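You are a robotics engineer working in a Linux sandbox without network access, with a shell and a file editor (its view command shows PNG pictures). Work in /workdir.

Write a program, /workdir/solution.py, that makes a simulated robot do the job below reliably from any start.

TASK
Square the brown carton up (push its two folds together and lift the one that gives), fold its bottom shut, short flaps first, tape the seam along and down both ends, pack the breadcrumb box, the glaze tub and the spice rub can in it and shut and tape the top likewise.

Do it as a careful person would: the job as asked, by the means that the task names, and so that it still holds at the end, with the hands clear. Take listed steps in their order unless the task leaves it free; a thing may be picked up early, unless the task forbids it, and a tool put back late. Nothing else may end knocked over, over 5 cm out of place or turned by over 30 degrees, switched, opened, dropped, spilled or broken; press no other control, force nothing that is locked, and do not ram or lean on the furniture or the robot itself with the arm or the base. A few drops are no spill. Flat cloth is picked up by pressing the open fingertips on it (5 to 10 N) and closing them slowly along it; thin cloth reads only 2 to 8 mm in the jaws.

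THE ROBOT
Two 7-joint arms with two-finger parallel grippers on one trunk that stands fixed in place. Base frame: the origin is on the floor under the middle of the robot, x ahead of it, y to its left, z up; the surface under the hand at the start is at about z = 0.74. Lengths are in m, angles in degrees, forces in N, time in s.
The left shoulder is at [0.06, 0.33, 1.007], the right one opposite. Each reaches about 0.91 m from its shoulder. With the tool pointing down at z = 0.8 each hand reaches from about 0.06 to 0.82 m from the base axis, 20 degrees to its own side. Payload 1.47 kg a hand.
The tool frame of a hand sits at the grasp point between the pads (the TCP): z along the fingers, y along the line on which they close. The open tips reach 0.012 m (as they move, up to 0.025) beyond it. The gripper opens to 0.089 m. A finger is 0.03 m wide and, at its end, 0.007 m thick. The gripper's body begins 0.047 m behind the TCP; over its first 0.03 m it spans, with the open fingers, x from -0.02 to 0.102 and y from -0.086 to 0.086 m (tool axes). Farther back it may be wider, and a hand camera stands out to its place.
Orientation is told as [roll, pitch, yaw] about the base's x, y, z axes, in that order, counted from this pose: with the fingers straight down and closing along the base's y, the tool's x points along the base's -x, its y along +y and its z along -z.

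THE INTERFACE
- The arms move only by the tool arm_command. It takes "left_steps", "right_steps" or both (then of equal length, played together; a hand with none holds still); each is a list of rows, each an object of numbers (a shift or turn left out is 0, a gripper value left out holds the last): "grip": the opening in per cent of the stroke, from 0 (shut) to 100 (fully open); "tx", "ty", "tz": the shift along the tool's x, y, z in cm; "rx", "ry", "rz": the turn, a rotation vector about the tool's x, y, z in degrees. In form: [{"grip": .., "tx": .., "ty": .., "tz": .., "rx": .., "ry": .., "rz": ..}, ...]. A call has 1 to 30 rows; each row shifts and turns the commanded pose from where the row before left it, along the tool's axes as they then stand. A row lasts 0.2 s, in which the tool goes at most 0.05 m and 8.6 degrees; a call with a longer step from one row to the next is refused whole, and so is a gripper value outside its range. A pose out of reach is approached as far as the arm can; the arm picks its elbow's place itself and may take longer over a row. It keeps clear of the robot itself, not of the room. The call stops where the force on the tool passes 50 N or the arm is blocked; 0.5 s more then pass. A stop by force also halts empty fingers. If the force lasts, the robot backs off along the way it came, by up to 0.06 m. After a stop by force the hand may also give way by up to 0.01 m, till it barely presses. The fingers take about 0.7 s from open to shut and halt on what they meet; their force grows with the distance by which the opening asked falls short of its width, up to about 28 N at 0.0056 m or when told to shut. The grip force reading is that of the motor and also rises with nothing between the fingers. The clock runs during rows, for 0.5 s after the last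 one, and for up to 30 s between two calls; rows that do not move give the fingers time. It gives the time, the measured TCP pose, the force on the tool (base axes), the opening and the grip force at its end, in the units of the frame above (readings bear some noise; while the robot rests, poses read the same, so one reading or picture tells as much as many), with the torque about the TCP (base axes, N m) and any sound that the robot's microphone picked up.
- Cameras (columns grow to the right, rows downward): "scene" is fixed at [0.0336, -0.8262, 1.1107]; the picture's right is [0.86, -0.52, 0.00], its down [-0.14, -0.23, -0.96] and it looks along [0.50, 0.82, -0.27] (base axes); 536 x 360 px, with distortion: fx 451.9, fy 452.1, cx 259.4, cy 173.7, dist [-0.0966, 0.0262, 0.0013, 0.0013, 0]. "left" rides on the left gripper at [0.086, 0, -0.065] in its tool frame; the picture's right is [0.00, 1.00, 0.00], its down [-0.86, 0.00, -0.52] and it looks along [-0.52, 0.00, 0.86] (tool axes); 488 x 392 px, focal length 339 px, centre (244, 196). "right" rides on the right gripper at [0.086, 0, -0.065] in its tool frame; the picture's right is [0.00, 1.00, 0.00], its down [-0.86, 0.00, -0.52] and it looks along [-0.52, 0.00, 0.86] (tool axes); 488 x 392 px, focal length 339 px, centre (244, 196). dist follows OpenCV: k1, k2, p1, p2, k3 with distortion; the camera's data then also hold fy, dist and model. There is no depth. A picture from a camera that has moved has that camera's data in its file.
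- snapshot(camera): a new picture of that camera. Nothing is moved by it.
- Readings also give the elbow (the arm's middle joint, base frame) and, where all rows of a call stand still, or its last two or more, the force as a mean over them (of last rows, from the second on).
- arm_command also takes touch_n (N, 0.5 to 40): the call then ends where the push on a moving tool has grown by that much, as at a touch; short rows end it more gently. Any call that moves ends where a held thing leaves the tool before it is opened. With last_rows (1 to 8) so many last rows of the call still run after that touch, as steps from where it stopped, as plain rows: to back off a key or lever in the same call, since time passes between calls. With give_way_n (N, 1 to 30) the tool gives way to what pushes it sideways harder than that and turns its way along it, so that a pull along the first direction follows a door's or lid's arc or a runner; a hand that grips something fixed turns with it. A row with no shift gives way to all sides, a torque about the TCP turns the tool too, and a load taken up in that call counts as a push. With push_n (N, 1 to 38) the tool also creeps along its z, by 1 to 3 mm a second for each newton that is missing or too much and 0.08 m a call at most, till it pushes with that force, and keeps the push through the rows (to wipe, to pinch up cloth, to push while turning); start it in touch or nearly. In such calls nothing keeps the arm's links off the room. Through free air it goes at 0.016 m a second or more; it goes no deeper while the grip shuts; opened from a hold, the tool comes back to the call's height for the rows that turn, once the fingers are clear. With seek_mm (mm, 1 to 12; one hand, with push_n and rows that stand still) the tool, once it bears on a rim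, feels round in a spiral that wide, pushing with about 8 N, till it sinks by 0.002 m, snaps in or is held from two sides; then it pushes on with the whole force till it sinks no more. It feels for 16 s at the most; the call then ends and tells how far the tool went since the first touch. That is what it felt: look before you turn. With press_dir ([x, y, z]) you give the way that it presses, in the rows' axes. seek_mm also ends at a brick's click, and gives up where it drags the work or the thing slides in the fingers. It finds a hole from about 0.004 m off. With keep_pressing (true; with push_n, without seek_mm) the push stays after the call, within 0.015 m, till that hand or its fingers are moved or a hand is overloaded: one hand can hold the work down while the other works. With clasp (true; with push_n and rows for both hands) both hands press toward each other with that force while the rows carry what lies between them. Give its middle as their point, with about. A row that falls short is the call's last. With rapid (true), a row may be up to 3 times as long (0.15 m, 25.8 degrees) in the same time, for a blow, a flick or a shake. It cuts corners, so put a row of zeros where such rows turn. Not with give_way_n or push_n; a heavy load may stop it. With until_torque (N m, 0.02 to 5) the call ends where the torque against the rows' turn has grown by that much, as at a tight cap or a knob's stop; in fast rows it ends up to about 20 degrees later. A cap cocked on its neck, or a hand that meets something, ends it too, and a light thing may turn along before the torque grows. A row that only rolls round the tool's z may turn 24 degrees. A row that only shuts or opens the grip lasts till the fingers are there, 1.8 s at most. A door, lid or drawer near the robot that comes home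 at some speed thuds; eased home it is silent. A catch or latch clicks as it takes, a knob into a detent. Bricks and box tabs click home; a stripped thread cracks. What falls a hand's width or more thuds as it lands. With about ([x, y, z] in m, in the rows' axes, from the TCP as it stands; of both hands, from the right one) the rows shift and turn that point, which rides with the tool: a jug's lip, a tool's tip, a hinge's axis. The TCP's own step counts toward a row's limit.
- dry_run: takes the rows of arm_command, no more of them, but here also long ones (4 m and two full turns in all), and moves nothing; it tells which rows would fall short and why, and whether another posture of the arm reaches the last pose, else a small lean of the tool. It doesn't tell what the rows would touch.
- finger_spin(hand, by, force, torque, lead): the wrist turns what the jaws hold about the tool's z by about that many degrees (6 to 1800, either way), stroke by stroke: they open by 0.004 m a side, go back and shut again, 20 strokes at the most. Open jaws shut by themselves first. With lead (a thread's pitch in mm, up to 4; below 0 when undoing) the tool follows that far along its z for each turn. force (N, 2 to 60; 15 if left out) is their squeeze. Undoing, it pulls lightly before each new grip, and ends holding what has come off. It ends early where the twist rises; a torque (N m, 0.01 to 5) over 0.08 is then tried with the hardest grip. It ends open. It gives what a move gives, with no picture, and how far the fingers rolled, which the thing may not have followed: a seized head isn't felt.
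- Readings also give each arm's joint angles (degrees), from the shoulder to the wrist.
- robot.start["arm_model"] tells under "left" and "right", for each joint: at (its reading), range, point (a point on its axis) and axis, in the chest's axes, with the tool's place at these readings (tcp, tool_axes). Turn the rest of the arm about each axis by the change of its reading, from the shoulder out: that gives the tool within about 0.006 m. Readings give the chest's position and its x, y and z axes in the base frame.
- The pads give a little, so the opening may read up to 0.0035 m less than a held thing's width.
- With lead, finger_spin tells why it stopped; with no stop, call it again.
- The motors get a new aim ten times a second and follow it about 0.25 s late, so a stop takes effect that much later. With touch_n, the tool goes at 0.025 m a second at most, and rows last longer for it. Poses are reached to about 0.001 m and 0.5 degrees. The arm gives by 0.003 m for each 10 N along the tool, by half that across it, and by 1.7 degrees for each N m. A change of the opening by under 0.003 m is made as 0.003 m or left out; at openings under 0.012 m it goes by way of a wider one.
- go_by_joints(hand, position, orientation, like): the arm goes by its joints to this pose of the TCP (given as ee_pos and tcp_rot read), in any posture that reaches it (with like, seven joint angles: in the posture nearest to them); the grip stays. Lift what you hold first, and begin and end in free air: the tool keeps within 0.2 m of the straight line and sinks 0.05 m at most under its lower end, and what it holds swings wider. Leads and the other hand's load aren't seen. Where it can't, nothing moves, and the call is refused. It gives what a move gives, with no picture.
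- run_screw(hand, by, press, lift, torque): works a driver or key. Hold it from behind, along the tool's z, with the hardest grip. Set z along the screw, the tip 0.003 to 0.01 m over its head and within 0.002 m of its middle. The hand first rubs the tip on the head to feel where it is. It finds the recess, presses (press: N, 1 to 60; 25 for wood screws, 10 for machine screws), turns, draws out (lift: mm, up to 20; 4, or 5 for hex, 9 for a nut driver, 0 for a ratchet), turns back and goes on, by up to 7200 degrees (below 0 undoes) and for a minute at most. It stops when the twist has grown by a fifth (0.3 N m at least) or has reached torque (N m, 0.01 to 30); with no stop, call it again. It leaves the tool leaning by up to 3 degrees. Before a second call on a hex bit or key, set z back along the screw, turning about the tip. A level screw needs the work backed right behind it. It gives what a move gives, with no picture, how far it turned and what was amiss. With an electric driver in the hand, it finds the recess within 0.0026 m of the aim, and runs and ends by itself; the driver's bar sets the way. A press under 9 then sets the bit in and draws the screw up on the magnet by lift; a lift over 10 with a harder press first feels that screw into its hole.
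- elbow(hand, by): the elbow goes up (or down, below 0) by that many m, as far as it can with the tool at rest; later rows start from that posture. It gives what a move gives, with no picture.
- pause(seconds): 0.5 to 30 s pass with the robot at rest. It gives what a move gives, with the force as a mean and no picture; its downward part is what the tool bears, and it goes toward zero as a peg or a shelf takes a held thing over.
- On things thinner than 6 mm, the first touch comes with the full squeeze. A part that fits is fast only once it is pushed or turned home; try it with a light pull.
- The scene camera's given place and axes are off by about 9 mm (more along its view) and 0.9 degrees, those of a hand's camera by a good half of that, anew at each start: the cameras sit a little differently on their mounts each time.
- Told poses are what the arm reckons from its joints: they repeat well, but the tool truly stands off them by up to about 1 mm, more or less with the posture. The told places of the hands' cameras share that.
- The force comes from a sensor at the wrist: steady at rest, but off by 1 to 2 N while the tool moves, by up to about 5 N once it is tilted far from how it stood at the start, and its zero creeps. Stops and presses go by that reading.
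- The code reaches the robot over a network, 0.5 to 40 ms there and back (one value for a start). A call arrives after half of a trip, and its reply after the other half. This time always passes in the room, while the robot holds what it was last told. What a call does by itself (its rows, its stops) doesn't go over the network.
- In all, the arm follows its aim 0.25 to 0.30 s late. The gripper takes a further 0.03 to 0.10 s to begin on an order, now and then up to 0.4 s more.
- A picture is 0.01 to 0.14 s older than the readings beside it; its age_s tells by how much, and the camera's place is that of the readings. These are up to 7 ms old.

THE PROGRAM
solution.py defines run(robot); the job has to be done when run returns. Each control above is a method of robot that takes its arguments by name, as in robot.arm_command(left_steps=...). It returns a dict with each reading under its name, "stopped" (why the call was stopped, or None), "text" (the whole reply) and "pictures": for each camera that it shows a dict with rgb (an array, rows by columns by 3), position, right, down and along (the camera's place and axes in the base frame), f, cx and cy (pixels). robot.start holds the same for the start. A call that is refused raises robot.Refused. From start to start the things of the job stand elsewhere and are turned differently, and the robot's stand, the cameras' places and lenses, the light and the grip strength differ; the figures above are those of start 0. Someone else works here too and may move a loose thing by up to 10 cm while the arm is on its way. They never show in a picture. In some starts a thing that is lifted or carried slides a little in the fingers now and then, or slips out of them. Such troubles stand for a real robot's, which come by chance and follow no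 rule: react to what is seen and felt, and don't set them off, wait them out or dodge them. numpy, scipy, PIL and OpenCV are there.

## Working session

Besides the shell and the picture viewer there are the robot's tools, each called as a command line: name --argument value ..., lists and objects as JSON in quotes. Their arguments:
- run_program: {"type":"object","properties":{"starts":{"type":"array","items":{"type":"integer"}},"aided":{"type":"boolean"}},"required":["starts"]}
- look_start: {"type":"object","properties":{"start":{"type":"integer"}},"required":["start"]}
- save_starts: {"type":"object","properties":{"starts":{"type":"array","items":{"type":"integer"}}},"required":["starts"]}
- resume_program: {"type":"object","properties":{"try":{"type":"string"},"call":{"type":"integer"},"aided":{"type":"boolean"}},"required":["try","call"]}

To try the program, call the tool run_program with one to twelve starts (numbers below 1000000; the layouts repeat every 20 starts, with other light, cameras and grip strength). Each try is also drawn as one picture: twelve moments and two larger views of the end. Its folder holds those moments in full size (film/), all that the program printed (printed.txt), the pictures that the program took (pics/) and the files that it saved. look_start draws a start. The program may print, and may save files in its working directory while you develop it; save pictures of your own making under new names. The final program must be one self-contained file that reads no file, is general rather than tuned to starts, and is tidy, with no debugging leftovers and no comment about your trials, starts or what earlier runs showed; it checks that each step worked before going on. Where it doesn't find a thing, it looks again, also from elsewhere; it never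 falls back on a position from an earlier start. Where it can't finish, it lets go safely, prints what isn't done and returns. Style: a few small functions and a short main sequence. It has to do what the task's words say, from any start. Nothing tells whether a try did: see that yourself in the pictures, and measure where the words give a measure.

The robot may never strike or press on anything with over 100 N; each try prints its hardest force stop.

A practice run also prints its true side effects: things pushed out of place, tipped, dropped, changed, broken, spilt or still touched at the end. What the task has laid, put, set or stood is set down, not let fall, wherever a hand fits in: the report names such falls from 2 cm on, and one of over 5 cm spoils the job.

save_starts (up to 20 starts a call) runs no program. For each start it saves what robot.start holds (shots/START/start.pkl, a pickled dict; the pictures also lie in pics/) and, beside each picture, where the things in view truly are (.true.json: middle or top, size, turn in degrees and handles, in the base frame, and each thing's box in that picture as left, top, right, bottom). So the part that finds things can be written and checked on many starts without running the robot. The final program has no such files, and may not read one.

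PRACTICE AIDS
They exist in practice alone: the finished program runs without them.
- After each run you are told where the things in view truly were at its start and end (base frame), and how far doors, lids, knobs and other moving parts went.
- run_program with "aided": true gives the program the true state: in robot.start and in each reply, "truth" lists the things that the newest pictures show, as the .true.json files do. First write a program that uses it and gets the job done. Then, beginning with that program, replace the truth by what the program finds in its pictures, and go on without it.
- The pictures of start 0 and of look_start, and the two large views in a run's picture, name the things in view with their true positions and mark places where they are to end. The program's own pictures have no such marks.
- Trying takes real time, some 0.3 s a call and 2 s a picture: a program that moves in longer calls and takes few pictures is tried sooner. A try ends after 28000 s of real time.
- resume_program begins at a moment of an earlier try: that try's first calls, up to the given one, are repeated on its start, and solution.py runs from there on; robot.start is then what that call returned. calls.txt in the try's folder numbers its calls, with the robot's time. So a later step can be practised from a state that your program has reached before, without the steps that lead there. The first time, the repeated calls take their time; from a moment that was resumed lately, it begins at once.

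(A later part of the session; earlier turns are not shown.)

```bash
cd /workdir; sed -n 1,290p src/7_steps.py
```

```text
# ---------------------------------------------------------------- steps

LYING = carton_shape(OPEN, OPEN, TABLE + HALF_WIDE, turn(X, 90))
ON_END = carton_shape(OPEN, SHUT, TABLE + HALF_LONG, np.column_stack([Z, -X, -Y]))


class End(NamedTuple):
    """One end of the carton while it is uppermost."""
    name: str
    lower: tuple        # the flaps at the other end
    height: float       # of the walls' middle
    peak: float         # how far its short flaps can be bent
    leftmost: float     # y of the place where it is taped, on a narrow table

    def shape(self, short=0, long=0):
        return carton_shape((short, long), self.lower, self.height)

    @property
    def top(self):
        return self.height + LONG_HINGE + CARD / 2

    @property
    def clear(self):
        """A height at which the fingers pass over its upright flaps."""
        return self.top + 0.125


BOTTOM = End("bottom", OPEN, ON_FLAPS, 137, -0.07)
TOP = End("top", SHUT, ON_BOTTOM, 128, -0.02)
SET, ROOF, SPREAD = 75, 50, -22     # where flaps spring back to: folded short, folded long and spread long ones


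def make_room(scene):
    """Slides the flat carton on the table if something stands too near one of its folds."""
    def plan(place):
        moves = sorted(itertools.product(np.arange(-0.08, 0.05, 0.02), (-0.02, 0, 0.02), range(-16, 17, 8)),
                       key=lambda move: np.linalg.norm(np.multiply(move, (1, 1, 0.003))))
        wanted = [(u, v, -0.005) for u in np.linspace(-0.18, 0.18, 7) for v in np.linspace(-0.126, 0.126, 7)]
        goal = scene.roomiest([Place(*np.add(place, move)) for move in moves],
                              wanted + [(u, v, 0.034) for u in (-0.181, 0.181) for v in (-0.015, 0.015)])
        return {hand: [Pose(spot.point(-0.1 * SIDE[hand], z=TABLE + TIP + 0.02), frame(-Z, spot.across))
                       for spot in (place, goal)] for hand in HANDS}

    hands, (start, goal) = scene.hands, plan(scene.places[CARTON])["left"]
    if np.linalg.norm(goal.p - start.p) < 0.001:
        return
    paths = plan(scene.approach(CARTON, plan, TABLE + 0.12, grip=0))
    for hand in HANDS:
        hands.press(hand, -Z, 5, 0.022)
    hands.move({hand: [path[1].at_height(hands.aim[hand].p[2])] for hand, path in paths.items()}, step=0.008)
    scene.find(FLAT)


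def pinch(hands, poses_at, gaps, way, newtons):
    """Narrows the gap between the hands and the carton until they press on it from both sides."""
    free = hands.force("right") - hands.force("left")
    for gap in gaps:
        hands.move(poses_at(gap), step=0.005)
        force = (hands.force("right") - hands.force("left") - free) @ way / 2
        if force > newtons:
            break
    if force < 2:
        raise Trouble("the carton was not felt between the hands")
    return gap


def square(scene):
    """Pinches the flat carton between its folds, opens it and bends it till it stays square."""
    hands, end = scene.hands, scene.squaring_spot()

    def beside(place, gap=0.007):
        return by_hand([pinch_poses(place, 0, 0, gap)])

    def plan(place):
        return {hand: beside(place)[hand] + path + [path[-1].at_height(TABLE + 0.21)]
                for hand, path in squaring_paths(place, end, 0.007).items()}

    make_room(scene)
    start = scene.approach(CARTON, plan, TABLE + 0.12, grip=0)
    pinch(hands, lambda gap: beside(start, gap), np.arange(0.002, -0.0045, -0.001), start.along, 6)
    paths = squaring_paths(start, end, 0)
    with scene.making(LYING):
        hands.move(part(paths, 0, -20), step=0.02)
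        hands.wait(10)
        hands.move(part(paths, -20), step=0.02)
        hands.move({"left": [hands.aim["left"].moved(-end.along * 0.02)],
                    "right": [hands.aim["right"].moved(end.along * 0.03 + Z * 0.015)]}, step=0.006)
        scene.places[CARTON] = end


def tumble(scene, wanted, facing, goal, half_width, heights, pitches):
    """Clasps the carton between both hands, which face it turned by an angle, and tips its near end up."""
    hands = scene.hands

    def paths(place, gap):
        start = place._replace(heading=place.heading + facing)
        motions, z = tipping(start, goal, heights, 0.02), max(heights[0], TABLE + 0.1)
        return {hand: carried(motions, clasp_grasp(start, hand, half_width + gap, z, pitch))
                for hand, pitch in zip(HANDS, pitches)}

    def plan(place):
        wide, tight = paths(place, 0.027), paths(place, 0)
        return {hand: [path[0], *tight[hand], path[-1], path[-1].at_height(heights[1] + 0.13)]
                for hand, path in wide.items()}

    place = scene.approach(CARTON, plan, heights[0] + 0.13, grip=55)
    hands.move(part(paths(place, 0.009), 0, 1), step=0.006)
    gap = pinch(hands, lambda gap: part(paths(place, gap), 0, 1), (0.006, *np.arange(0.003, -0.007, -0.0015)),
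                toward(X, Y, place.heading + facing), 2)
    with scene.making(wanted):
        hands.move(part(paths(place, gap), 1), step=0.03, clasp=True, push_n=5)
        hands.move(part(paths(place, 0.027), -1), step=0.008)
        scene.places[CARTON] = goal


def stand_up(scene):
    tumble(scene, BOTTOM.shape(), 0, scene.folding_spot(), HALF_LONG, (TABLE + HALF_WIDE, ON_FLAPS), (40, 40))


def lay_over(scene):
    spot = scene.taping_spot(BOTTOM.leftmost)
    farthest = min(scene.leaflet.foot(0.17), scene.leaflet.foot(-0.4)) - 0.125      # the wrists swing out behind it
    goal = Place(min(spot.x + 0.04, farthest), np.clip(spot.y - 0.025, -0.15, -0.11), -90)
    tumble(scene, ON_END, 90, goal, HALF_WIDE, (ON_FLAPS, TABLE + HALF_LONG), (24, 42))


def carry(scene, plan, height, wanted, goal):
    """Takes the carton by a flap at the first pose of a planned path and sets it down at the last."""
    def from_behind(place):
        return {"right": [backed(plan(place)[0], 0.06)] + plan(place)}

    hands = scene.hands
    path = plan(scene.approach(CARTON, from_behind, height, grip=40))
    hands.move({"right": path[:1]}, step=0.015)
    hands.take("right", 0.0005, 0.008)
    with scene.making(wanted):
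        hands.move({"right": path[:-1]}, step=0.025)
        hands.move({"right": path[-1:]}, step=0.006)
        hands.release("right", 0.033)
        hands.move({"right": [backed(hands.aim["right"], 0.05)]}, step=0.025)
        scene.places[CARTON] = goal


def open_upward(scene):
    """Stands the carton on its bottom by one long flap."""
    goal = scene.folding_spot()

    def plan(place):
        motions = tipping(place, goal._replace(heading=goal.heading - 90), (TABLE + HALF_LONG, ON_BOTTOM), 0.02)
        spot = place.point(CARD / 2 - HALF_WIDE, -0.112, TABLE + HALF_LONG + 0.025)
        return carried(motions, Pose(spot, frame(toward(-Z, place.across, 43), Z)))

    carry(scene, plan, TABLE + 0.26, TOP.shape(), goal)


def swivel(scene, end, goal):
    """Turns and shifts the standing carton to a place by its far long flap, unless it is there."""
    def plan(place):
        spots = [Place(*(place + np.subtract(goal, place) * k)) for k in np.linspace(0, 1, 12)]
        poses = [Pose(spot.point(0, HALF_WIDE - CARD / 2, end.top + 0.06), frame(-Z, -spot.along)) for spot in spots]
        return poses[:1] + [pose.moved(Z * 0.008) for pose in poses] + poses[-1:]

    for _ in range(ATTEMPTS):
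        scene.places[CARTON] = scene.places[CARTON].facing(-130)
        if scene.places[CARTON].distance(goal) < 0.035:
            return
        carry(scene, plan, end.clear, scene.shapes[CARTON], goal)
    raise Trouble("the carton does not come to its place")


def bend(hands, paths, seconds):
    """Bends flaps along paths, holds them while their creases set and lets them spring back."""
    hands.move(part(paths, 0, 1))
    free = {hand: hands.force(hand) for hand in HANDS}
    hands.move(paths, step=0.02)
    felt = min(np.linalg.norm(hands.force(hand) - free[hand]) for hand in HANDS)
    hands.wait(seconds)
    hands.move({hand: path[::-1][:len(path) * 2 // 3 + 1] for hand, path in paths.items()}, step=0.02)
    if felt < 1.5:
        raise Trouble("a flap was not felt")


def spread_long_flaps(scene):
    """Bends the top's long flaps outward to let a hand in, while a finger backs the opposite wall."""
    def paths(place, hand):
        return {**backing_paths(place, TOP.height), hand: long_flap_paths(place, TOP.height, 20, -50, 25, -1)[hand]}

    def plan(place):
        return {hand: paths(place, "left")[hand] + paths(place, "right")[hand] for hand in HANDS}

    swivel(scene, TOP, scene.folding_spot())
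    place = scene.approach(CARTON, plan, TOP.clear, grip=0)
    for hand in HANDS:
        bend(scene.hands, paths(place, hand), 2)
    scene.find(TOP.shape(0, SPREAD))


def raise_long_flaps(scene):
    def plan(place):
        return long_flap_paths(place, TOP.height, SPREAD - 20, 7, 20)

    bend(scene.hands, plan(scene.approach(CARTON, plan, TOP.clear, grip=0)), 2)
    scene.shapes[CARTON] = TOP.shape()


def fold_short_flaps(scene, end):
    """Folds both at once, so that the carton stays put."""
    def plan(place):
        return flap_paths(place.along, place.point(z=end.height + SHORT_HINGE), HALF_LONG, -20, end.peak, 22)

    swivel(scene, end, scene.folding_spot())
    paths = plan(scene.approach(CARTON, plan, end.clear, grip=0))
    with scene.making(end.shape(SET)):
        bend(scene.hands, paths, 3)


def turn_seam(scene, end):
    swivel(scene, end, scene.taping_spot(end.leftmost))


def fold_long_flaps(scene, end):
    """Folds the left long flap while the right hand keeps the short ones down, then the right one."""
    hands = scene.hands

    def plan(place):
        hold = Pose(place.point(0, 0.03, end.height + SHORT_HINGE), frame(-Z, place.across))
        left, right = (edge_flap_path(place, end.height, hand, range(0, 89, 4)) for hand in HANDS)
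        return {"left": [left[0].moved(Z * 0.02)] + left,
                "right": [hold.moved(Z * 0.04), hold, hold.at_height(end.clear), right[0].at_height(end.clear)] + right}

    left, right = plan(scene.approach(CARTON, plan, end.clear, grip={"left": 0, "right": 100})).values()
    with scene.making(end.shape(SET, ROOF)):
        free = hands.force("left")
        hands.move({"left": left[1:2], "right": right[1:2]}, step=0.008)
        hands.move({"left": left[1:18]}, step=0.015)
        hands.move({"right": right[2:3]})
        hands.move({"right": [right[3], right[4].moved(Z * 0.01)]}, grip=0)
        hands.move({"left": left[18:]}, step=0.015)
        hands.press("left", -Z, 10, 0.02, free)
        hands.move({"right": right[4:]}, step=0.015)
        hands.wait(3)


# ---------------------------------------------------------------- packing

GRIPPER_BODY = np.vstack([block((-0.022, 0.022), (-0.078, 0.078), [-0.055]), block([0.11], (-0.04, 0.04), [-0.07]),
                          block([-0.04], (-0.03, 0.03), [-0.14])])


def hand_fits(scene, grasp):
    """Tells whether the open hand keeps clear of the other things at a grasp."""
    carton = scene.places[CARTON]
    fingers = grasp.p + block((-FINGER, FINGER), (-0.045, 0.045), [0]) @ grasp.R.T
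    body = grasp.p + GRIPPER_BODY @ grasp.R.T
    along, across = np.abs((body - carton.point()) @ np.column_stack([carton.along, carton.across])).T
    return (np.all((along > HALF_LONG + 0.008) | (across > HALF_WIDE + 0.04))
            and all(scene.leaflet.gap(point) > 0.015 for point in body)
            and all(scene.room(vec(*point[:2], 0)) > 0.003 for point in fingers))


def packing_choice(scene, good, along, cameras):
    """The hand and the headings of its camera, at the good and in the carton, that strain the arm least."""
    carton, seen = scene.places[CARTON], scene.places[good.name]
    least, best = np.inf, None
    for hand, ahead in (("left", -45), ("right", 45)):
        headings = ahead + np.array([0, -45, 45, -90, 90, -135, 135])
        if good is BOX:
            headings = {round(seen.facing(heading).heading) for heading in headings}
        for heading, camera in itertools.product(headings, cameras):
            goal = Place(*carton.point(along)[:2], ahead + (carton.heading + camera - ahead + 180) % 360 - 180)
            path = packing_path(good, seen, heading, goal)
            if least > 1.5 and hand_fits(scene, path[0]):
                effort = scene.hands.effort(hand, path) + 3 * (hand == "right")
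                if effort < least:
                    least, best = effort, (hand, heading, goal)
    return best


def pull_carton_from(scene, good):
    """Draws the carton by its right short flap away from a good that has come to lie too near it."""
    carton = scene.places[CARTON]
    way = np.sign((carton.point() - scene.places[good.name].point()) @ carton.along)
    goal = Place(*carton.point(0.06 * way)[:2], -90)

    def plan(place):
        return [Pose(spot.point(HALF_LONG - CARD / 2, 0, TOP.top + 0.055), frame(-Z, spot.across))
                for spot in (place, goal, goal)]

    carry(scene, plan, TOP.clear, scene.shapes[CARTON], goal)
```

```bash
cd /workdir; sed -n 290,375p src/7_steps.py; cat src/5_scene.py
```

```text
    carry(scene, plan, TOP.clear, scene.shapes[CARTON], goal)


def put_in(scene, good, hand, heading, goal):
    """Takes a good and lowers it into the carton by feel, or takes it back if it does not go in."""
    def plan(place):
        return {hand: packing_path(good, place, place.facing(heading).heading if good is BOX else heading, goal)}

    hands = scene.hands
    _, *high, low, _ = plan(scene.approach(good.name, plan, TABLE + 0.13, grip=85))[hand]
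    hands.take(hand, 0.044, 0.058)
    hands.move({hand: high}, step=0.035)
    hands.move({hand: [low]}, step=0.008, touch_n=3.5)
    if hands.aim[hand].p[2] > low.p[2] + 0.052:
        hands.move({hand: high[::-1]}, step=0.035)
        raise Trouble("the way into the carton is barred")
    hands.release(hand, 0.005)
    hands.shift(hand, Z * 0.02, step=0.007)
    hands.move({hand: high[-1:]}, step=0.03, grip=45)


def seen_inside(scene, good):
    """Tells whether a look from above shows a good's colour in the carton."""
    carton = scene.places[CARTON]
    floor = [[carton.point(u, v, TABLE + 0.04) for u in np.arange(-0.1, 0.1, 0.004)]
             for v in np.arange(-0.07, 0.07, 0.004)]
    views = scene.views_from({"left": [((carton.x, carton.y + 0.05, 1.22), carton[:2], -80)]})
    return any(np.sum(view.sample(colour_map(view, good.colour), floor) > 0.5) > 25 for view in views)


def pack(scene, good, along, cameras):
    """Sets a good into the carton at a spot along it, with the hand's camera at one of some angles to that way."""
    choice = packing_choice(scene, good, along, cameras)
    if choice is None:
        pull_carton_from(scene, good)
        raise Trouble(f"there was no room to take the {good.name}")
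    with scene.making(scene.shapes[CARTON]):
        put_in(scene, good, *choice)
    if not seen_inside(scene, good):
        scene.find(good)
        raise Trouble(f"the {good.name} is not in the carton")
    del scene.places[good.name]


# ---------------------------------------------------------------- fetching a fallen tape gun

SHUT_HAND = np.vstack([block((-0.022, 0.022), (-0.053, 0.053), [-0.05]), block([0.11], (-0.04, 0.04), [-0.07]),
                       block([-0.06], (-0.03, 0.03), [-0.08]), disc(0, 0, -0.14, 0.055), disc(0, 0, -0.24, 0.05)])


def crowding(scene, path):
    """How near the hand comes to the carton or the leaflet on the first leg of a path; 0 where it has room."""
    carton, top = scene.places[CARTON], np.vstack(scene.shapes[CARTON].solids)[:, 2].max()
    body = np.vstack([pose.p + SHUT_HAND @ pose.R.T for pose in [path[0], *path[0].line_to(path[1], 6)]])
    local = np.abs((body - carton.point()) @ np.column_stack([carton.along, carton.across, Z]))
    return max(0, 0.015 - min(*(local - (HALF_LONG, HALF_WIDE, top)).max(axis=1), *map(scene.leaflet.gap, body)))


def easiest(scene, paths, choices):
    """The choice whose path for the right hand strains the arm least and leaves it most room."""
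    gun, least, best = scene.places[GUN.name], np.inf, None
    for cost, choice in sorted((600 * crowding(scene, paths(gun, *choice)), choice) for choice in choices):
        if cost + 1 < least:
            path = paths(gun, *choice)
            cost += scene.hands.effort("right", [path[0].at_height(BOTTOM.clear), *path])
            least, best = (cost, choice) if cost < least else (least, best)
    if best is None:
        raise Trouble("the tape gun lies out of reach")
    return lambda gun: {"right": paths(gun, *best)}


def drag_gun(scene, shifts):
    """Presses the shut fingertips on the tape roll and draws the gun along; drawn sideways, one on edge tips over."""
    def paths(gun, heading, lean):
        top = gun.point(0.036, 0, TABLE + 0.06) if flat else gun.point(z=TABLE + 0.115)
        R = frame(toward(-Z, toward(X, Y, heading), lean), toward(X, Y, heading))
        return [tool_at(top + Z * 0.02 + shift, R, vec(0, 0, TIP)) for shift in (0, *shifts)]

    hands, flat = scene.hands, scene.shapes[GUN.name].foot is None
    plan = easiest(scene, paths, itertools.product(range(0, 360, 45), (0, 25, 45)))
    path = plan(scene.approach(GUN.name, plan, BOTTOM.clear, grip=0))["right"]
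    hands.press("right", -Z, 6, 0.04)
    hands.move({"right": [pose.at_height(hands.aim["right"].p[2]) for pose in path[1:]]}, step=0.008,
               push_n=10 if flat else 5, press_dir=(-Z @ path[0].R).tolist())
    hands.aim["right"] = hands.pose("right")
    scene.places[GUN.name] = Place(*np.add(scene.places[GUN.name], shifts[-1]))

# ---------------------------------------------------------------- what is on the table

OUTLOOKS = {"left": [((0.45, 0.12, 1.25), (0.62, -0.05), -80), ((0.42, 0.16, 1.25), (0.46, 0.14), 0),
                     ((0.45, 0.22, 1.2), (0.58, -0.08), 60)],
            "right": [((0.45, -0.26, 1.25), (0.62, -0.15), 80), ((0.42, -0.3, 1.25), (0.46, -0.28), 0),
                      ((0.45, -0.36, 1.2), (0.58, -0.1), -60)]}
FOOTPRINTS = {GUN.name: [(0.04, 0.01, 0.064), (-0.05, -0.017, 0.02), (-0.12, -0.017, 0.02), (0.13, -0.04, 0.03)],
              BOX.name: [(along, 0, 0.03) for along in (-0.024, 0, 0.024)],
              TUB.name: [(0, 0, 0.027)], CAN.name: [(0, 0, 0.026)]}
TABLE_MIDDLE = Place(0.45, 0, 0)
LEAFLET_LEAN = 0.58


class Leaflet(NamedTuple):
    """The leaning sheet of instructions behind the work."""
    line: np.ndarray    # x = a * y + b along its foot
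    ends: tuple         # the y of its right and left end

    def foot(self, y):
        return np.polyval(self.line, y)

    def gap(self, point):
        """How far a point lies before it or beside it."""
        x, y, z = point
        return max(self.foot(y) + LEAFLET_LEAN * (z - TABLE) - x, self.ends[0] - y, y - self.ends[1])


def find_leaflet(spots):
    """Fits it to the spots that are seen above the things."""
    x, y, z = spots[spots[:, 2] > TABLE + 0.07].T
    if len(x) < 20:
        return Leaflet(vec(0, 1), (0, 0))
    foot = x - LEAFLET_LEAN * (z - TABLE)
    line = vec(0, np.median(foot))
    for scale in (0.03, 0.005):
        line = least_squares(lambda line: np.polyval(line, y) - foot, line, loss="cauchy", f_scale=scale).x
    printed = y[np.abs(np.polyval(line, y) - foot) < 0.005]
    return Leaflet(line, (printed.min() - 0.03, printed.max() + 0.04))


def table_end(view):
    """The y of the first sharp fall in brightness toward the left, where the table meets the wall."""
    ys = np.arange(0.44, 0.68, 0.002)
    light = view.sample(tints(view)[2], [[(x, y, TABLE) for x in np.arange(0.36, 0.6, 0.005)] for y in ys])
    fall = np.median(np.log(light[:-5] / light[5:]), axis=1)
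    return ys[np.argmax(fall > 0.6 * max(fall.max(), 0.08)) + 4]


class Scene:
    """Where the things were last seen, and the room that they leave."""

    def __init__(self, hands):
        self.hands = hands
        self.mounts = dict.fromkeys(HANDS, np.zeros(6))
        self.shapes = {shape.name: shape for shape in (FLAT, GUN, *GOODS)}
        self.places = {}
        self.leaflet = None
        self.gun_home = None        # where the tape gun was taken from, until it is back there
        self.taped = set()          # the ends of the carton that have a whole strip

    def view(self, hand):
        return View(hand, self.hands.robot.snapshot(camera=hand)["pictures"][hand], self.mounts[hand])

    def views_from(self, outlooks):
        views = []
        for hand in self.hands.free:
            self.hands.withdraw()
            for eye, target, heading in outlooks.get(hand, ()):
                pose = eye_pose(vec(*eye), vec(*target, TABLE), heading)
                if self.hands.arms[hand].postures([pose, aside(hand, pose)], self.hands.joints(hand)):
                    self.hands.swing(hand, [pose, aside(hand, pose)])
                    views.append(self.view(hand))
        return views

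    def survey(self):
        pictures, left = self.hands.robot.start["pictures"], self.hands.arms["left"]
        for hand, y in (("right", -0.28), ("left", 0.18)):
            self.hands.swing(hand, [Pose(vec(0.47, y, 1.13), frame(-Z, -Y))])
        views = [self.view("left")] + [View(hand, pictures[hand], self.mounts[hand]) for hand in HANDS]
        views += self.views_from(OUTLOOKS)
        self.mounts, spots = calibrate(views)
        left.wall = max(left.wall, table_end(views[0]))
        self.leaflet = find_leaflet(spots)
        for shape in (FLAT, GUN, *GOODS):
            if not self.identify(views, [shape]):
                self.find(shape)

    def identify(self, views, shapes):
        """Notes where the views show a thing and which of some shapes it has; tells whether they show it."""
        def possible(shape, place):
            middle, size = place.point(z=TABLE), np.ptp(shape.solids[0][:, 0])
            return (any(view.covers(middle) for view in views) and self.leaflet.gap(middle) > -0.04
                    and all(np.linalg.norm(shape.mark(place) - twin) > 0.01 + 0.75 * size for twin in twins))

        name = shapes[0].name
        known = self.places.get(name)
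        twins = [self.shapes[other].mark(place) for other, place in self.places.items()     # the tub and the tape gun
                 if other != name and self.shapes[other].colour == shapes[0].colour]
        fit, shape, place = best_fit(views, shapes, [known] if known else [])
        for candidate in shapes if fit < 0.9 else ():
            for start in guesses(views, candidate, known.heading if known else -90, possible):
                score, _, spot = best_fit(views, [candidate], [start])
                if score > fit + 0.01 and possible(candidate, spot):
                    fit, shape, place = score, candidate, spot
        if fit > 0.75:
            self.shapes[name], self.places[name] = shape, place
        return fit > 0.75

    def find(self, *shapes):
        """Looks at where a thing was, then all over the table; gives the shape that it has."""
        x, y, _ = self.places.get(shapes[0].name, TABLE_MIDDLE)
        eyes = {"left": np.clip(y + 0.2, 0, 0.2), "right": np.clip(y - 0.2, -0.4, -0.2)}
        near = {hand: [((np.clip(x - 0.04, 0.3, 0.62), eyes[hand], 1.26), (x + 0.02, y), 60 * SIDE[hand])]
                for hand in HANDS}
        if not self.identify(self.views_from(near), shapes):
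            views = self.views_from(OUTLOOKS)
            one_sided = [[view for view in views if view.hand == hand] for hand in HANDS]       # the carton may hide it
            if not any(self.identify(some, shapes) for some in (views, *one_sided) if some):
                raise Trouble(f"the {shapes[0].name} was not found")
        return self.shapes[shapes[0].name]

    def still_there(self, name, hands, correct=False):
        """Tells whether some hands see a thing at its place, which a good view may correct a little."""
        known = self.places[name]
        fit, shape, place = best_fit([self.view(hand) for hand in hands], [self.shapes[name]], [known])
        if correct and fit > 0.88 and place.distance(known) < 0.012:
            self.places[name] = Place(*np.mean([place, known], axis=0))
        return fit > 0.5 and np.linalg.norm(shape.mark(place) - shape.mark(known)) < 0.012

    def approach(self, name, plan, height, grip):
        """Lowers hands by feel to the start of the paths planned for a thing's place, looking before and after."""
        earlier = None
        for _ in range(4):
            known = self.places[name]
            confirmed = earlier is not None and earlier.distance(known) < 0.006
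            paths = {hand: [path[0].at_height(height)] + path for hand, path in plan(known).items()}
            self.hands.ready(paths, grip)
            if self.still_there(name, paths, correct=True) or confirmed:
                starts = part(plan(self.places[name]), 0, 1)
                self.hands.move(starts, step=0.02, touch_n=5)
                short = max(np.linalg.norm(self.hands.aim[hand].p - start.p) for hand, (start,) in starts.items())
                if short < 0.004 and (self.still_there(name, paths) or confirmed):
                    return self.places[name]
            earlier = known
            self.find(self.shapes[name])
        raise Trouble(f"the hands did not get to the {name}")

    @contextmanager
    def making(self, wanted):
        """Looks after the work inside, however it ends, whether the carton has taken the shape wanted."""
        before = self.shapes[CARTON]
        try:
            yield
        except Trouble as trouble:
            print(f"Broke off: {trouble}.")
            self.hands.let_go()
        if self.find(wanted, before) is not wanted:
            raise Trouble("the carton has not taken its new shape")

    def room(self, point):
        """The distance from a point on the table to the tape gun or the nearest good."""
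        return min(np.linalg.norm(point - self.places[name].point(along, across)) - radius
                   for name, discs in FOOTPRINTS.items() if name in self.places for along, across, radius in discs)

    def roomiest(self, places, wanted):
        """The first of some places at which points (along, across) have the room wanted, else the best."""
        def spare(point, room):
            return min(self.room(point), self.leaflet.foot(point[1]) - point[0], room) - room

        return max(places, key=lambda place: min(spare(place.point(u, v), room) for u, v, room in wanted))

    def spots(self, gap, farthest, heading, best_y=-0.112):
        """Places at a distance before the leaflet, which keeps them off the table's edge."""
        ys = sorted(np.arange(best_y + 0.05, -0.225, -0.01), key=lambda y: abs(y - best_y + 0.002))
        spots = [(min(farthest, self.leaflet.foot(y) - gap), y) for y in ys]
        return [Place(x, y, heading(x, y)) for x, y in spots]

    def squaring_spot(self):
        wanted = [(u, v, 0.01) for u in (-0.22, -0.18, -0.14, 0.11) for v in (-0.03, 0.03)]
        wanted += [(u, v, 0.02) for u in (-0.11, 0.11) for v in (-0.12, -0.06, 0.06, 0.12)]
        return self.roomiest(self.spots(0.22, 0.52, lambda x, y: -90), wanted)

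    def folding_spot(self):
        """Where the carton has a short flap toward each hand and leaves room to pick up the goods."""
        wanted = [(u, v, room) for u, room in ((-0.11, 0.085), (0.11, 0.02)) for v in (-0.08, 0, 0.08)]
        return self.roomiest(self.spots(0.24, 0.47, lambda x, y: -90), wanted)

    def taping_spot(self, leftmost):
        """Where the tape gun fits behind the carton and its handle passes the right shoulder."""
        best_y = np.interp(self.leaflet.foot(-0.06), (0.58, 0.66), (leftmost, -0.112))
        places = self.spots(0.21, 0.495, lambda x, y: -167 - 90 * (x - 0.44) + 100 * (y + 0.11), best_y)
        return self.roomiest(places, [(0, 0, 0.165)])
```

```bash
cd /workdir; sed -n 1,125p src/6_paths.py; tail -75 runs/081_start76/calls.txt | awk '{printf "%s %s %s | ", $1,$2,$4}'
```

```text
# ---------------------------------------------------------------- paths of the hands

LONG_WALL, SHORT_WALL = 0.21, 0.15                  # from crease to crease
ON_FLAPS = TABLE + LONG_HINGE + FLAP - 0.001        # height of the walls' middle, standing on open flaps
ON_BOTTOM = TABLE + LONG_HINGE + CARD / 2           # the same on the shut bottom
GUN_GRIP = vec(-0.036, -0.017, TABLE + 0.029)       # where the handle is held, in the gun's frame
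ROLLER = vec(0.177, 0.034, 0)                       # the roller's axis in the frame of the holding tool
ROLLER_RADIUS = 0.012
HUB = vec(0.072, -0.026, -0.03)                     # the middle of the tape roll's face, in the same frame
PADS = vec(0, 0, 0.01)                              # the gun sags about this point


def pinch_poses(place, angle, slope, gap):
    """Shut fingertips on the two folds, with the walls at an angle and the lower long wall sloping."""
    u, steep = place.along, angle - slope
    down = toward(u, -Z, slope)
    diagonal = LONG_WALL * down + SHORT_WALL * toward(u, Z, steep)
    left = place.point(z=TABLE + 0.005 + LONG_WALL * np.sin(np.radians(slope))) - u * (diagonal @ u) / 2
    out = unit(diagonal) * (gap + 0.001 + 0.001 * ramp(angle, 0, 90))
    tilts = max(min(2 * slope, 30), steep - 48), -np.clip(min(angle - 5, 88 - steep), 0, 15)
    overlaps = 0.0035 + 0.006 * ramp(angle, 35, 75), 0.0035 + 0.004 * ramp(angle, 0, 3)
    return {hand: tool_at(fold, frame(toward(-Z, u, tilt), place.across), vec(0, 0.007 * SIDE[hand], TIP - overlap))
            for hand, fold, tilt, overlap in zip(HANDS, (left - out, left + diagonal + out), tilts, overlaps)}


def squaring_paths(start, end, gap):
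    """Opens the flat carton between its folds, bends it past square and lays it on a long wall."""
    def level(angle):
        opposite, beside = SHORT_WALL * toward(Y, X, angle)[:2]
        return (np.degrees(np.arctan2(opposite, LONG_WALL + beside)) - 5) * ramp(angle, 25, 60)

    states = [(angle, level(angle)) for angle in [1, 3, 5, 7, *range(10, 137, 3), 137]]
    turning = np.array([states[-1], (128, 28), (116, 11), (106, 6), (95, 6)])
    states += [tuple(a + (b - a) * k) for a, b in zip(turning, turning[1:]) for k in np.linspace(0.2, 1, 5)]
    poses, peak = [], 0
    for angle, slope in states:
        peak = max(peak, angle)
        share = vec(ramp(peak, 30, 90), ramp(peak, 50, 130), ramp(peak, 50, 120))
        place = Place(*(start + np.subtract(end, start) * share))
        poses.append(pinch_poses(place, angle, slope, gap - 0.003 * ramp(peak, 30, 10)))
    return by_hand(poses)


def by_hand(poses):
    return {hand: [pose[hand] for pose in poses] for hand in poses[0]}


def tipping(start, end, heights, lift):
    """Poses of the carton's middle while its near end is tipped up and it goes from place to place."""
    motions = []
    for k in np.linspace(0, 1, 16):
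        place = Place(*(start + np.subtract(end, start) * vec(k, k, ramp(k, 0.2, 1))))
        z = TABLE + lift + toward(X, Y, 90 * k)[:2] @ (np.array(heights) - TABLE)
        motions.append(Pose(place.point(z=z), turn(Z, place.heading) @ turn(X, -90 * k)))
    return [motions[0].at_height(heights[0])] + motions + [motions[-1].at_height(heights[1])]


def carried(motions, grasp):
    """The poses of a hand that rides with a body, grasp being its pose at the first motion."""
    first = motions[0]
    offset, R = first.R.T @ (grasp.p - first.p), first.R.T @ grasp.R
    return [Pose(motion.p + motion.R @ offset, motion.R @ R) for motion in motions]


def clasp_grasp(place, hand, half_width, z, pitch):
    """Two fingertips against one of the carton's side walls."""
    inward = place.along * SIDE[hand]
    R = frame(toward(toward(-Z, place.across, pitch), inward, 46), -inward)
    return tool_at(place.point(z=z) - inward * half_width, R, vec(-FINGER, 0, 0.019))


def fold_pose(hinge, inward, angle, radius, lean, face=1):
    """A shut fingertip on a flap's outer (face 1) or inner face (-1), the hand leaning outward."""
    R = frame(toward(-Z, inward, lean), -inward)
    normal = face * toward(-inward, Z, angle)
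    tip = hinge + radius * toward(Z, inward, angle) + normal * (0.002 + FINGER * abs(R[:, 0] @ normal))
    return tool_at(tip, R, vec(0, 0, TIP))


def sweep(start, end, step=6):
    return np.linspace(start, end, int(abs(end - start) / step) + 2)


def flap_paths(inward, middle, half, start, stop, lean, face=1):
    """Each hand on one of two facing flaps; inward is the way that the left hand's flap folds."""
    paths = {}
    for hand in HANDS:
        way = inward * SIDE[hand]
        paths[hand] = [fold_pose(middle - way * (half - CARD / 2), way, angle, 0.052, lean, face)
                       for angle in sweep(start, stop)]
    return paths


def long_flap_paths(place, height, start, stop, lean, face=1):
    return flap_paths(place.across, place.point(z=height + LONG_HINGE), HALF_WIDE, start, stop, lean, face)


def backing_paths(place, height):
    """Each hand's finger comes to rest inside a long wall, by its crease."""
    paths = {}
    for hand in HANDS:
        inward = place.across * SIDE[hand]
        pose = fold_pose(place.point(z=height + LONG_HINGE) - inward * (HALF_WIDE - CARD / 2), inward, 0, -0.003, 0, -1)
        paths[hand] = [pose.moved(inward * 0.01 + Z * 0.017), pose.moved(inward * 0.01), pose]
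    return paths


def edge_flap_path(place, height, hand, angles):
    """Folds a long flap by bearing down on its top edge, which keeps the carton from sliding, then on its face."""
    inward, roll = place.across * SIDE[hand], 30 * (hand == "left")
    hinge = place.point(z=height + LONG_HINGE) - inward * (HALF_WIDE - CARD / 2)
    poses = []
    for angle in angles:
        on_face = fold_pose(hinge, inward, angle, 0.052, 38)
        on_edge = tool_at(hinge + FLAP * toward(Z, inward, angle) - Z * 0.002, on_face.R, vec(0, 0, TIP))
        poses.append(Pose(on_edge.blend(on_face, ramp(angle, 20, 66)).p, on_face.R @ turn(Z, roll)))
    return poses


def seam_pose(place, top):
    """Two fingertips on the shut long flaps, one on each side of the seam near its end."""
    return tool_at(place.point(0.075, z=top), frame(toward(-Z, -place.along, 26), place.along), vec(0, 0, 0.02))


551 1084.1 snapshot | 552 1084.1 snapshot | 553 1086.9 arm_command | 554 1089.0 arm_command | 555 1095.0 go_by_joints | 556 1095.1 snapshot | 557 1096.6 arm_command | 558 1098.9 go_by_joints | 559 1099.0 snapshot | 560 1100.5 arm_command | 561 1106.3 go_by_joints | 562 1108.5 go_by_joints | 563 1110.9 arm_command | 564 1110.9 snapshot | 565 1110.9 snapshot | 566 1113.7 arm_command | 567 1115.6 arm_command | 568 1121.7 go_by_joints | 569 1121.7 snapshot | 570 1123.2 arm_command | 571 1125.6 go_by_joints | 572 1125.6 snapshot | 573 1127.1 arm_command | 574 1132.9 go_by_joints | 575 1135.1 go_by_joints | 576 1138.1 arm_command | 577 1138.1 snapshot | 578 1138.2 snapshot | 579 1141.0 arm_command | 580 1143.3 arm_command | 581 1149.3 go_by_joints | 582 1149.3 snapshot | 583 1151.5 arm_command | 584 1153.9 go_by_joints | 585 1153.9 snapshot | 586 1156.3 arm_command | 587 1162.9 go_by_joints | 588 1165.1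 go_by_joints | 589 1168.1 arm_command | 590 1168.1 snapshot | 591 1168.2 snapshot | 592 1170.8 arm_command | 593 1173.0 arm_command | 594 1179.0 go_by_joints | 595 1179.0 snapshot | 596 1181.3 arm_command | 597 1183.6 go_by_joints | 598 1183.6 snapshot | 599 1185.9 arm_command | 600 1191.9 go_by_joints | 601 1194.8 go_by_joints | 602 1197.9 arm_command | 603 1197.9 snapshot | 604 1197.9 snapshot | 605 1200.7 arm_command | 606 1203.7 arm_command | 607 1210.5 go_by_joints | 608 1210.5 snapshot | 609 1212.8 arm_command | 610 1215.1 go_by_joints | 611 1215.2 snapshot | 612 1216.8 arm_command | 613 1223.5 go_by_joints | 614 1225.6 go_by_joints | 615 1227.8 arm_command | 616 1227.8 snapshot | 617 1227.9 snapshot | 618 1230.7 arm_command | 619 1232.8 arm_command | 620 1238.8 go_by_joints | 621 1238.8 snapshot | 622 1241.0 arm_command | 623 1243.3 go_by_joints | 624 1243.3 snapshot | 625 1245.1 arm_command | 
```

View /workdir/runs/081_start76/film.png

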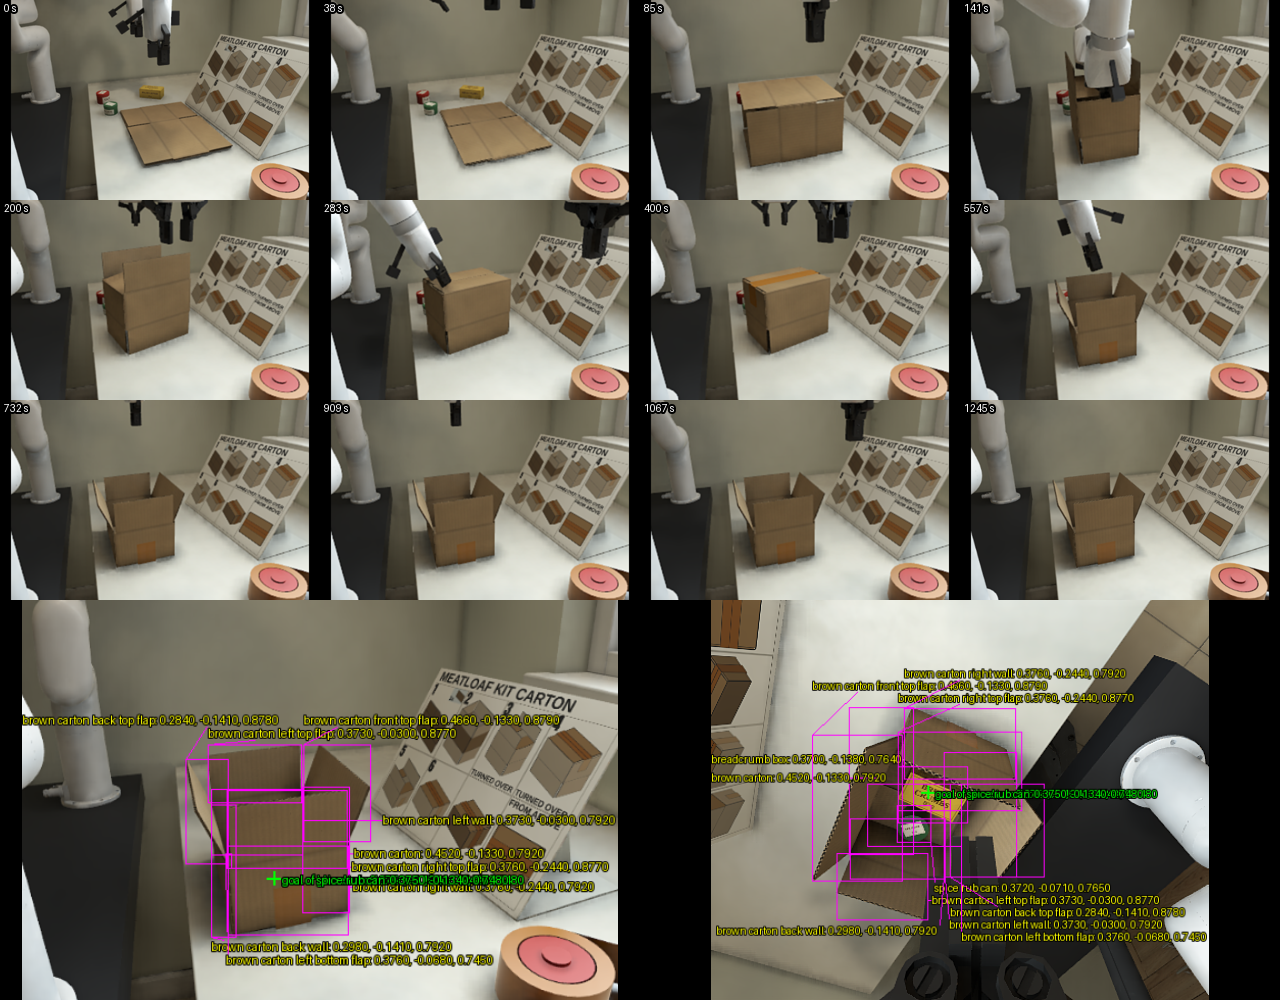

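View /workdir/runs/081_start80/film.png

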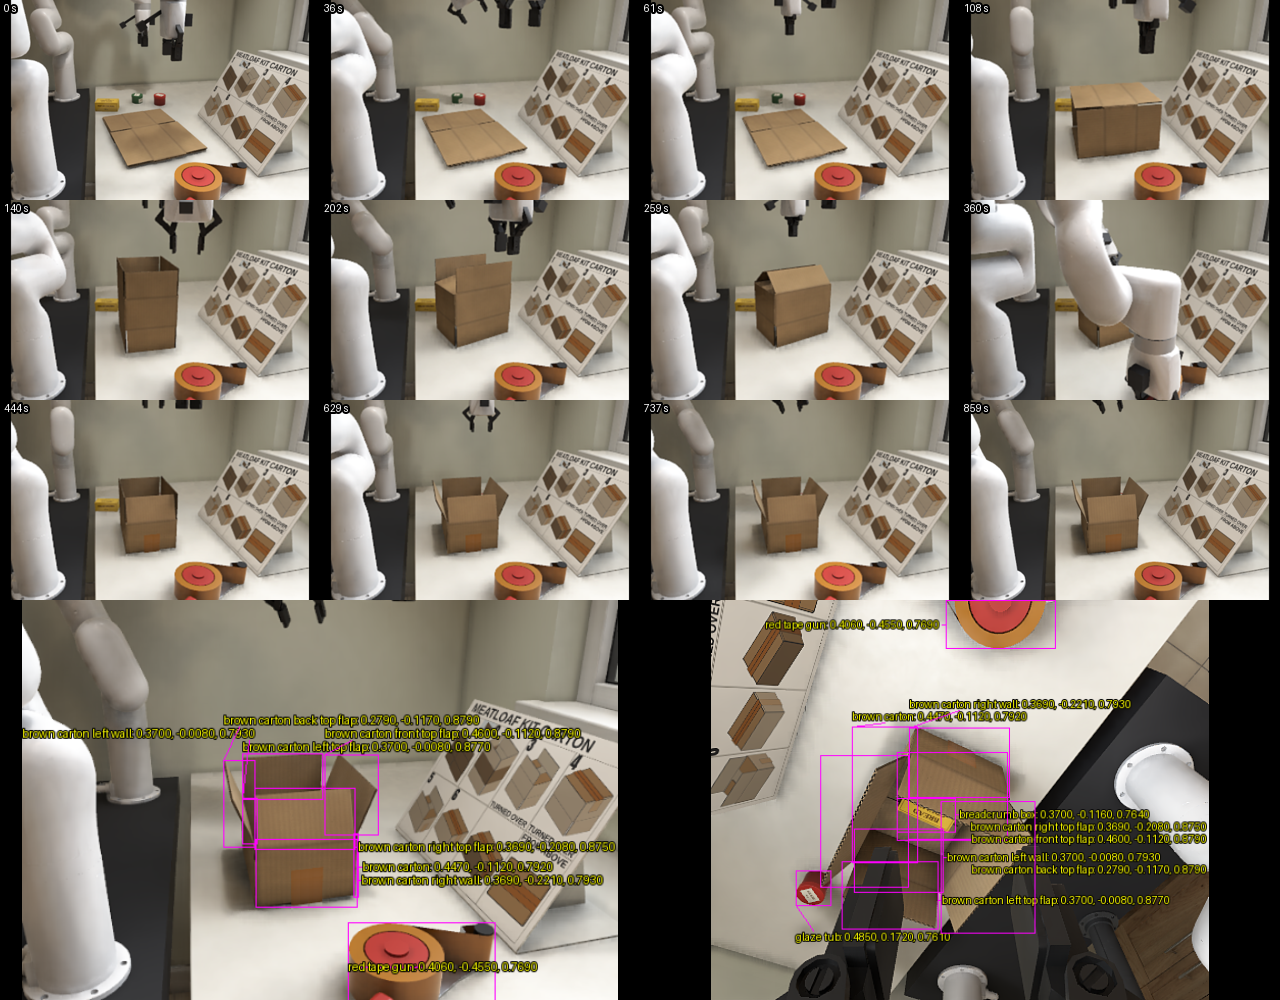

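```bash
cd /workdir; sed -n '335,400p' runs/081_start76/calls.txt | awk '{printf "%s %s %s | ", $1,$2,substr($4,1,4)}'; echo; echo; sed -n '205,300p' runs/081_start80/calls.txt | awk '{printf "%s %s %s | ", $1,$2,substr($4,1,4)}'; echo; ls runs/081_start80/pics | grep png | tr '\n' ' '; echo;  ls runs/081_start76/pics | grep png | tr '\n' ' '; cat dev/go.py
```

```text
335 610.0 arm_ | 336 611.4 go_b | 337 611.4 snap | 338 613.6 arm_ | 339 615.4 go_b | 340 615.4 snap | 341 617.2 arm_ | 342 622.0 go_b | 343 622.1 snap | 344 623.9 arm_ | 345 626.8 go_b | 346 628.6 arm_ | 347 628.6 snap | 348 632.5 arm_ | 349 632.5 snap | 350 634.3 arm_ | 351 638.9 arm_ | 352 647.4 arm_ | 353 648.4 arm_ | 354 649.5 arm_ | 355 651.3 arm_ | 356 652.9 arm_ | 357 657.1 go_b | 358 657.2 snap | 359 659.4 arm_ | 360 661.0 go_b | 361 661.1 snap | 362 662.9 arm_ | 363 667.7 go_b | 364 667.7 snap | 365 669.6 arm_ | 366 672.6 go_b | 367 675.7 go_b | 368 677.9 arm_ | 369 678.0 snap | 370 678.0 snap | 371 680.8 arm_ | 372 682.9 arm_ | 373 688.9 go_b | 374 688.9 snap | 375 691.1 arm_ | 376 693.4 go_b | 377 693.4 snap | 378 695.2 arm_ | 379 701.8 go_b | 380 703.9 go_b | 381 706.1 arm_ | 382 706.1 snap | 383 706.1 snap | 384 708.9 arm_ | 385 711.9 arm_ | 386 717.8 go_b | 387 717.8 snap | 388 720.0 arm_ | 389 723.1 go_b | 390 723.2 snap | 391 725.5 arm_ | 392 732.1 go_b | 393 735.0 go_b | 394 737.2 arm_ | 395 737.2 snap | 396 737.2 snap | 397 739.9 arm_ | 398 742.9 arm_ | 399 749.0 go_b | 400 749.0 snap | 

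205 340.9 arm_ | 206 341.7 arm_ | 207 342.4 arm_ | 208 343.1 arm_ | 209 346.6 arm_ | 210 347.7 arm_ | 211 354.0 arm_ | 212 360.1 arm_ | 213 360.9 arm_ | 214 361.8 arm_ | 215 362.7 arm_ | 216 363.4 arm_ | 217 366.0 arm_ | 218 367.9 go_b | 219 367.9 snap | 220 369.2 arm_ | 221 373.1 go_b | 222 373.1 snap | 223 375.3 arm_ | 224 376.8 go_b | 225 379.1 go_b | 226 381.5 arm_ | 227 381.5 snap | 228 381.5 snap | 229 387.3 arm_ | 230 387.3 snap | 231 387.3 snap | 232 388.8 arm_ | 233 389.5 arm_ | 234 390.2 arm_ | 235 390.9 arm_ | 236 394.8 arm_ | 237 396.1 arm_ | 238 399.5 arm_ | 239 401.4 go_b | 240 401.4 snap | 241 402.9 arm_ | 242 404.4 go_b | 243 404.4 snap | 244 406.1 arm_ | 245 410.6 go_b | 246 412.5 go_b | 247 414.9 arm_ | 248 414.9 snap | 249 418.8 arm_ | 250 418.8 snap | 251 420.2 arm_ | 252 421.3 arm_ | 253 427.6 arm_ | 254 428.9 arm_ | 255 430.0 arm_ | 256 431.1 arm_ | 257 434.0 arm_ | 258 438.6 go_b | 259 438.6 snap | 260 440.2 arm_ | 261 441.9 go_b | 262 441.9 snap | 263 443.6 arm_ | 264 449.4 go_b | 265 452.4 go_b | 266 454.5 arm_ | 267 454.5 snap | 268 454.5 snap | 269 458.7 arm_ | 270 458.7 snap | 271 458.7 snap | 272 459.5 arm_ | 273 462.6 arm_ | 274 465.1 paus | 275 467.5 arm_ | 276 468.9 arm_ | 277 472.1 arm_ | 278 474.6 paus | 279 476.9 arm_ | 280 479.8 arm_ | 281 485.5 go_b | 282 485.5 snap | 283 487.7 arm_ | 284 490.7 go_b | 285 490.7 snap | 286 496.4 arm_ | 287 501.6 go_b | 288 503.9 go_b | 289 508.2 arm_ | 290 508.2 snap | 291 512.0 arm_ | 292 512.0 snap | 293 513.7 arm_ | 294 520.2 arm_ | 295 522.3 arm_ | 296 531.1 arm_ | 297 532.0 arm_ | 298 533.1 arm_ | 299 534.8 arm_ | 300 537.5 arm_ | 
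000_left.png 000_right.png 000_scene.png 004_left.png 008_left.png 010_left.png 013_left.png 017_right.png 020_right.png 023_right.png 030_left.png 031_right.png 033_left.png 034_right.png 038_left.png 042_right.png 049_left.png 050_right.png 052_left.png 053_right.png 070_left.png 074_right.png 080_left.png 081_right.png 084_left.png 085_right.png 095_left.png 099_right.png 105_left.png 106_right.png 108_left.png 109_right.png 118_left.png 121_right.png 127_right.png 129_right.png 140_left.png 143_right.png 149_left.png 150_right.png 152_left.png 153_right.png 173_left.png 176_right.png 181_left.png 183_left.png 193_left.png 197_right.png 199_right.png 201_right.png 205_right.png 255_left.png 258_right.png 264_left.png 265_right.png 267_left.png 268_right.png 278_left.png 281_right.png 286_right.png 288_right.png 298_left.png 301_right.png 307_left.png 308_right.png 310_left.png 311_right.png 323_left.png 326_right.png 332_right.png 334_right.png 345_left.png 348_right.png 351_left.png 356_left.png 358_left.png 369_left.png 372_right.png 375_left.png 378_left.png 380_right.png 385_left.png 387_left.png 397_left.png 401_right.png 404_left.png 407_left.png 409_right.png 413_left.png 415_left.png 426_left.png 429_right.png 432_left.png 435_left.png 438_right.png 442_left.png 444_left.png 455_left.png 458_right.png 461_left.png 464_left.png 466_right.png 470_left.png 472_left.png 483_left.png 486_right.png 489_left.png 492_left.png 494_right.png 
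000_left.png 000_right.png 000_scene.png 004_left.png 008_left.png 010_left.png 013_left.png 017_right.png 020_right.png 023_right.png 030_left.png 031_right.png 033_left.png 034_right.png 052_left.png 055_right.png 062_left.png 063_right.png 065_left.png 066_right.png 079_left.png 082_right.png 088_left.png 089_right.png 092_left.png 093_right.png 102_left.png 106_right.png 112_right.png 114_right.png 125_left.png 128_right.png 134_left.png 135_right.png 137_left.png 138_right.png 142_left.png 145_right.png 151_left.png 152_right.png 154_left.png 155_right.png 175_left.png 178_right.png 183_left.png 185_left.png 195_left.png 199_right.png 201_right.png 203_right.png 207_right.png 259_left.png 262_right.png 267_left.png 268_right.png 272_left.png 275_right.png 280_left.png 281_right.png 283_left.png 284_right.png 295_left.png 298_right.png 304_right.png 306_right.png 316_left.png 319_right.png 324_left.png 325_right.png 327_left.png 328_right.png 340_left.png 343_right.png 348_left.png 350_left.png 360_left.png 363_right.png 366_left.png 370_left.png 373_left.png 382_left.png 385_right.png 389_left.png 393_left.png 395_left.png 405_left.png 408_right.png 411_left.png 416_left.png 417_right.png 421_left.png 425_right.png 430_left.png 431_right.png 435_left.png 438_right.png 444_left.png 445_right.png 449_left.png 452_right.png 457_left.png 458_right.png 463_left.png 466_right.png 471_left.png 472_right.png 476_left.png 479_right.png 485_left.png 486_right.png 490_left.png 493_right.png 498_left.png 499_right.png 504_left.png 507_right.png 512_left.png 513_right.png 517_left.png 520_right.png 526_left.png 527_right.png 531_left.png 534_right.png 539_left.png 540_right.png 544_left.png 547_right.png 553_left.png 554_right.png 558_left.png 561_right.png 566_left.png 567_right.png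 572_left.png 575_right.png 580_left.png 581_right.png 585_left.png 588_right.png 593_left.png 594_right.png 599_left.png 602_right.png 607_left.png 608_right.png 612_left.png 615_right.png 620_left.png 621_right.png 625_left.png 629_right.png 634_left.png 635_right.png 639_left.png 642_right.png 647_left.png 648_right.png 652_left.png 656_right.png 661_left.png 662_right.png 666_left.png 669_right.png 674_left.png 675_right.png 679_left.png 682_right.png """go.py [last=N] [snap=1,2] [rows=N] [halt=0] [from=RUN:STEP] -> solution.py with the dev tail"""
import sys,glob,pickle,base64,ast
a=dict(x.split('=') for x in sys.argv[1:]); first,state,n0=0,'',0
if 'from' in a:
    run,first=a['from'].split(':'); first=int(first); d=glob.glob(f'/workdir/runs/{run}*')[0]
    raw=open(f'{d}/state{first:02d}.pkl','rb').read(); n0=pickle.loads(raw)['n']; state=base64.b64encode(raw).decode(); print('resume',d.split('/')[-1],'call',n0)
s=''.join(open(f).read() for f in sorted(glob.glob('/workdir/src/*.py')))
if 'exp' in a: s+=open('/workdir/dev/'+a['exp']+'.py').read()+f"\nJOB[{a.get('at',first)}]=('experiment',experiment)\n"; a['last']=a.get('at',first)  # at=N
s+=f"\nN0={n0}; FIRST={first}; LAST={a.get('last',99)}; SNAP=[{a.get('snap','')}]; SNAP_ROWS={a.get('rows',1)}; CHUNK={a.get('chunk',99)}; HALT={a.get('halt',1)}; END_SNAP={a.get('end',1)}; REFUSED_COUNTS=0; EYE={a.get('eye',0)}; SHOWS={a.get('shows',1)}; STATE='{state}'\n"+open('/workdir/dev/tail.py').read()
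ast.parse(s); open('/workdir/solution.py','w').write(s)
```

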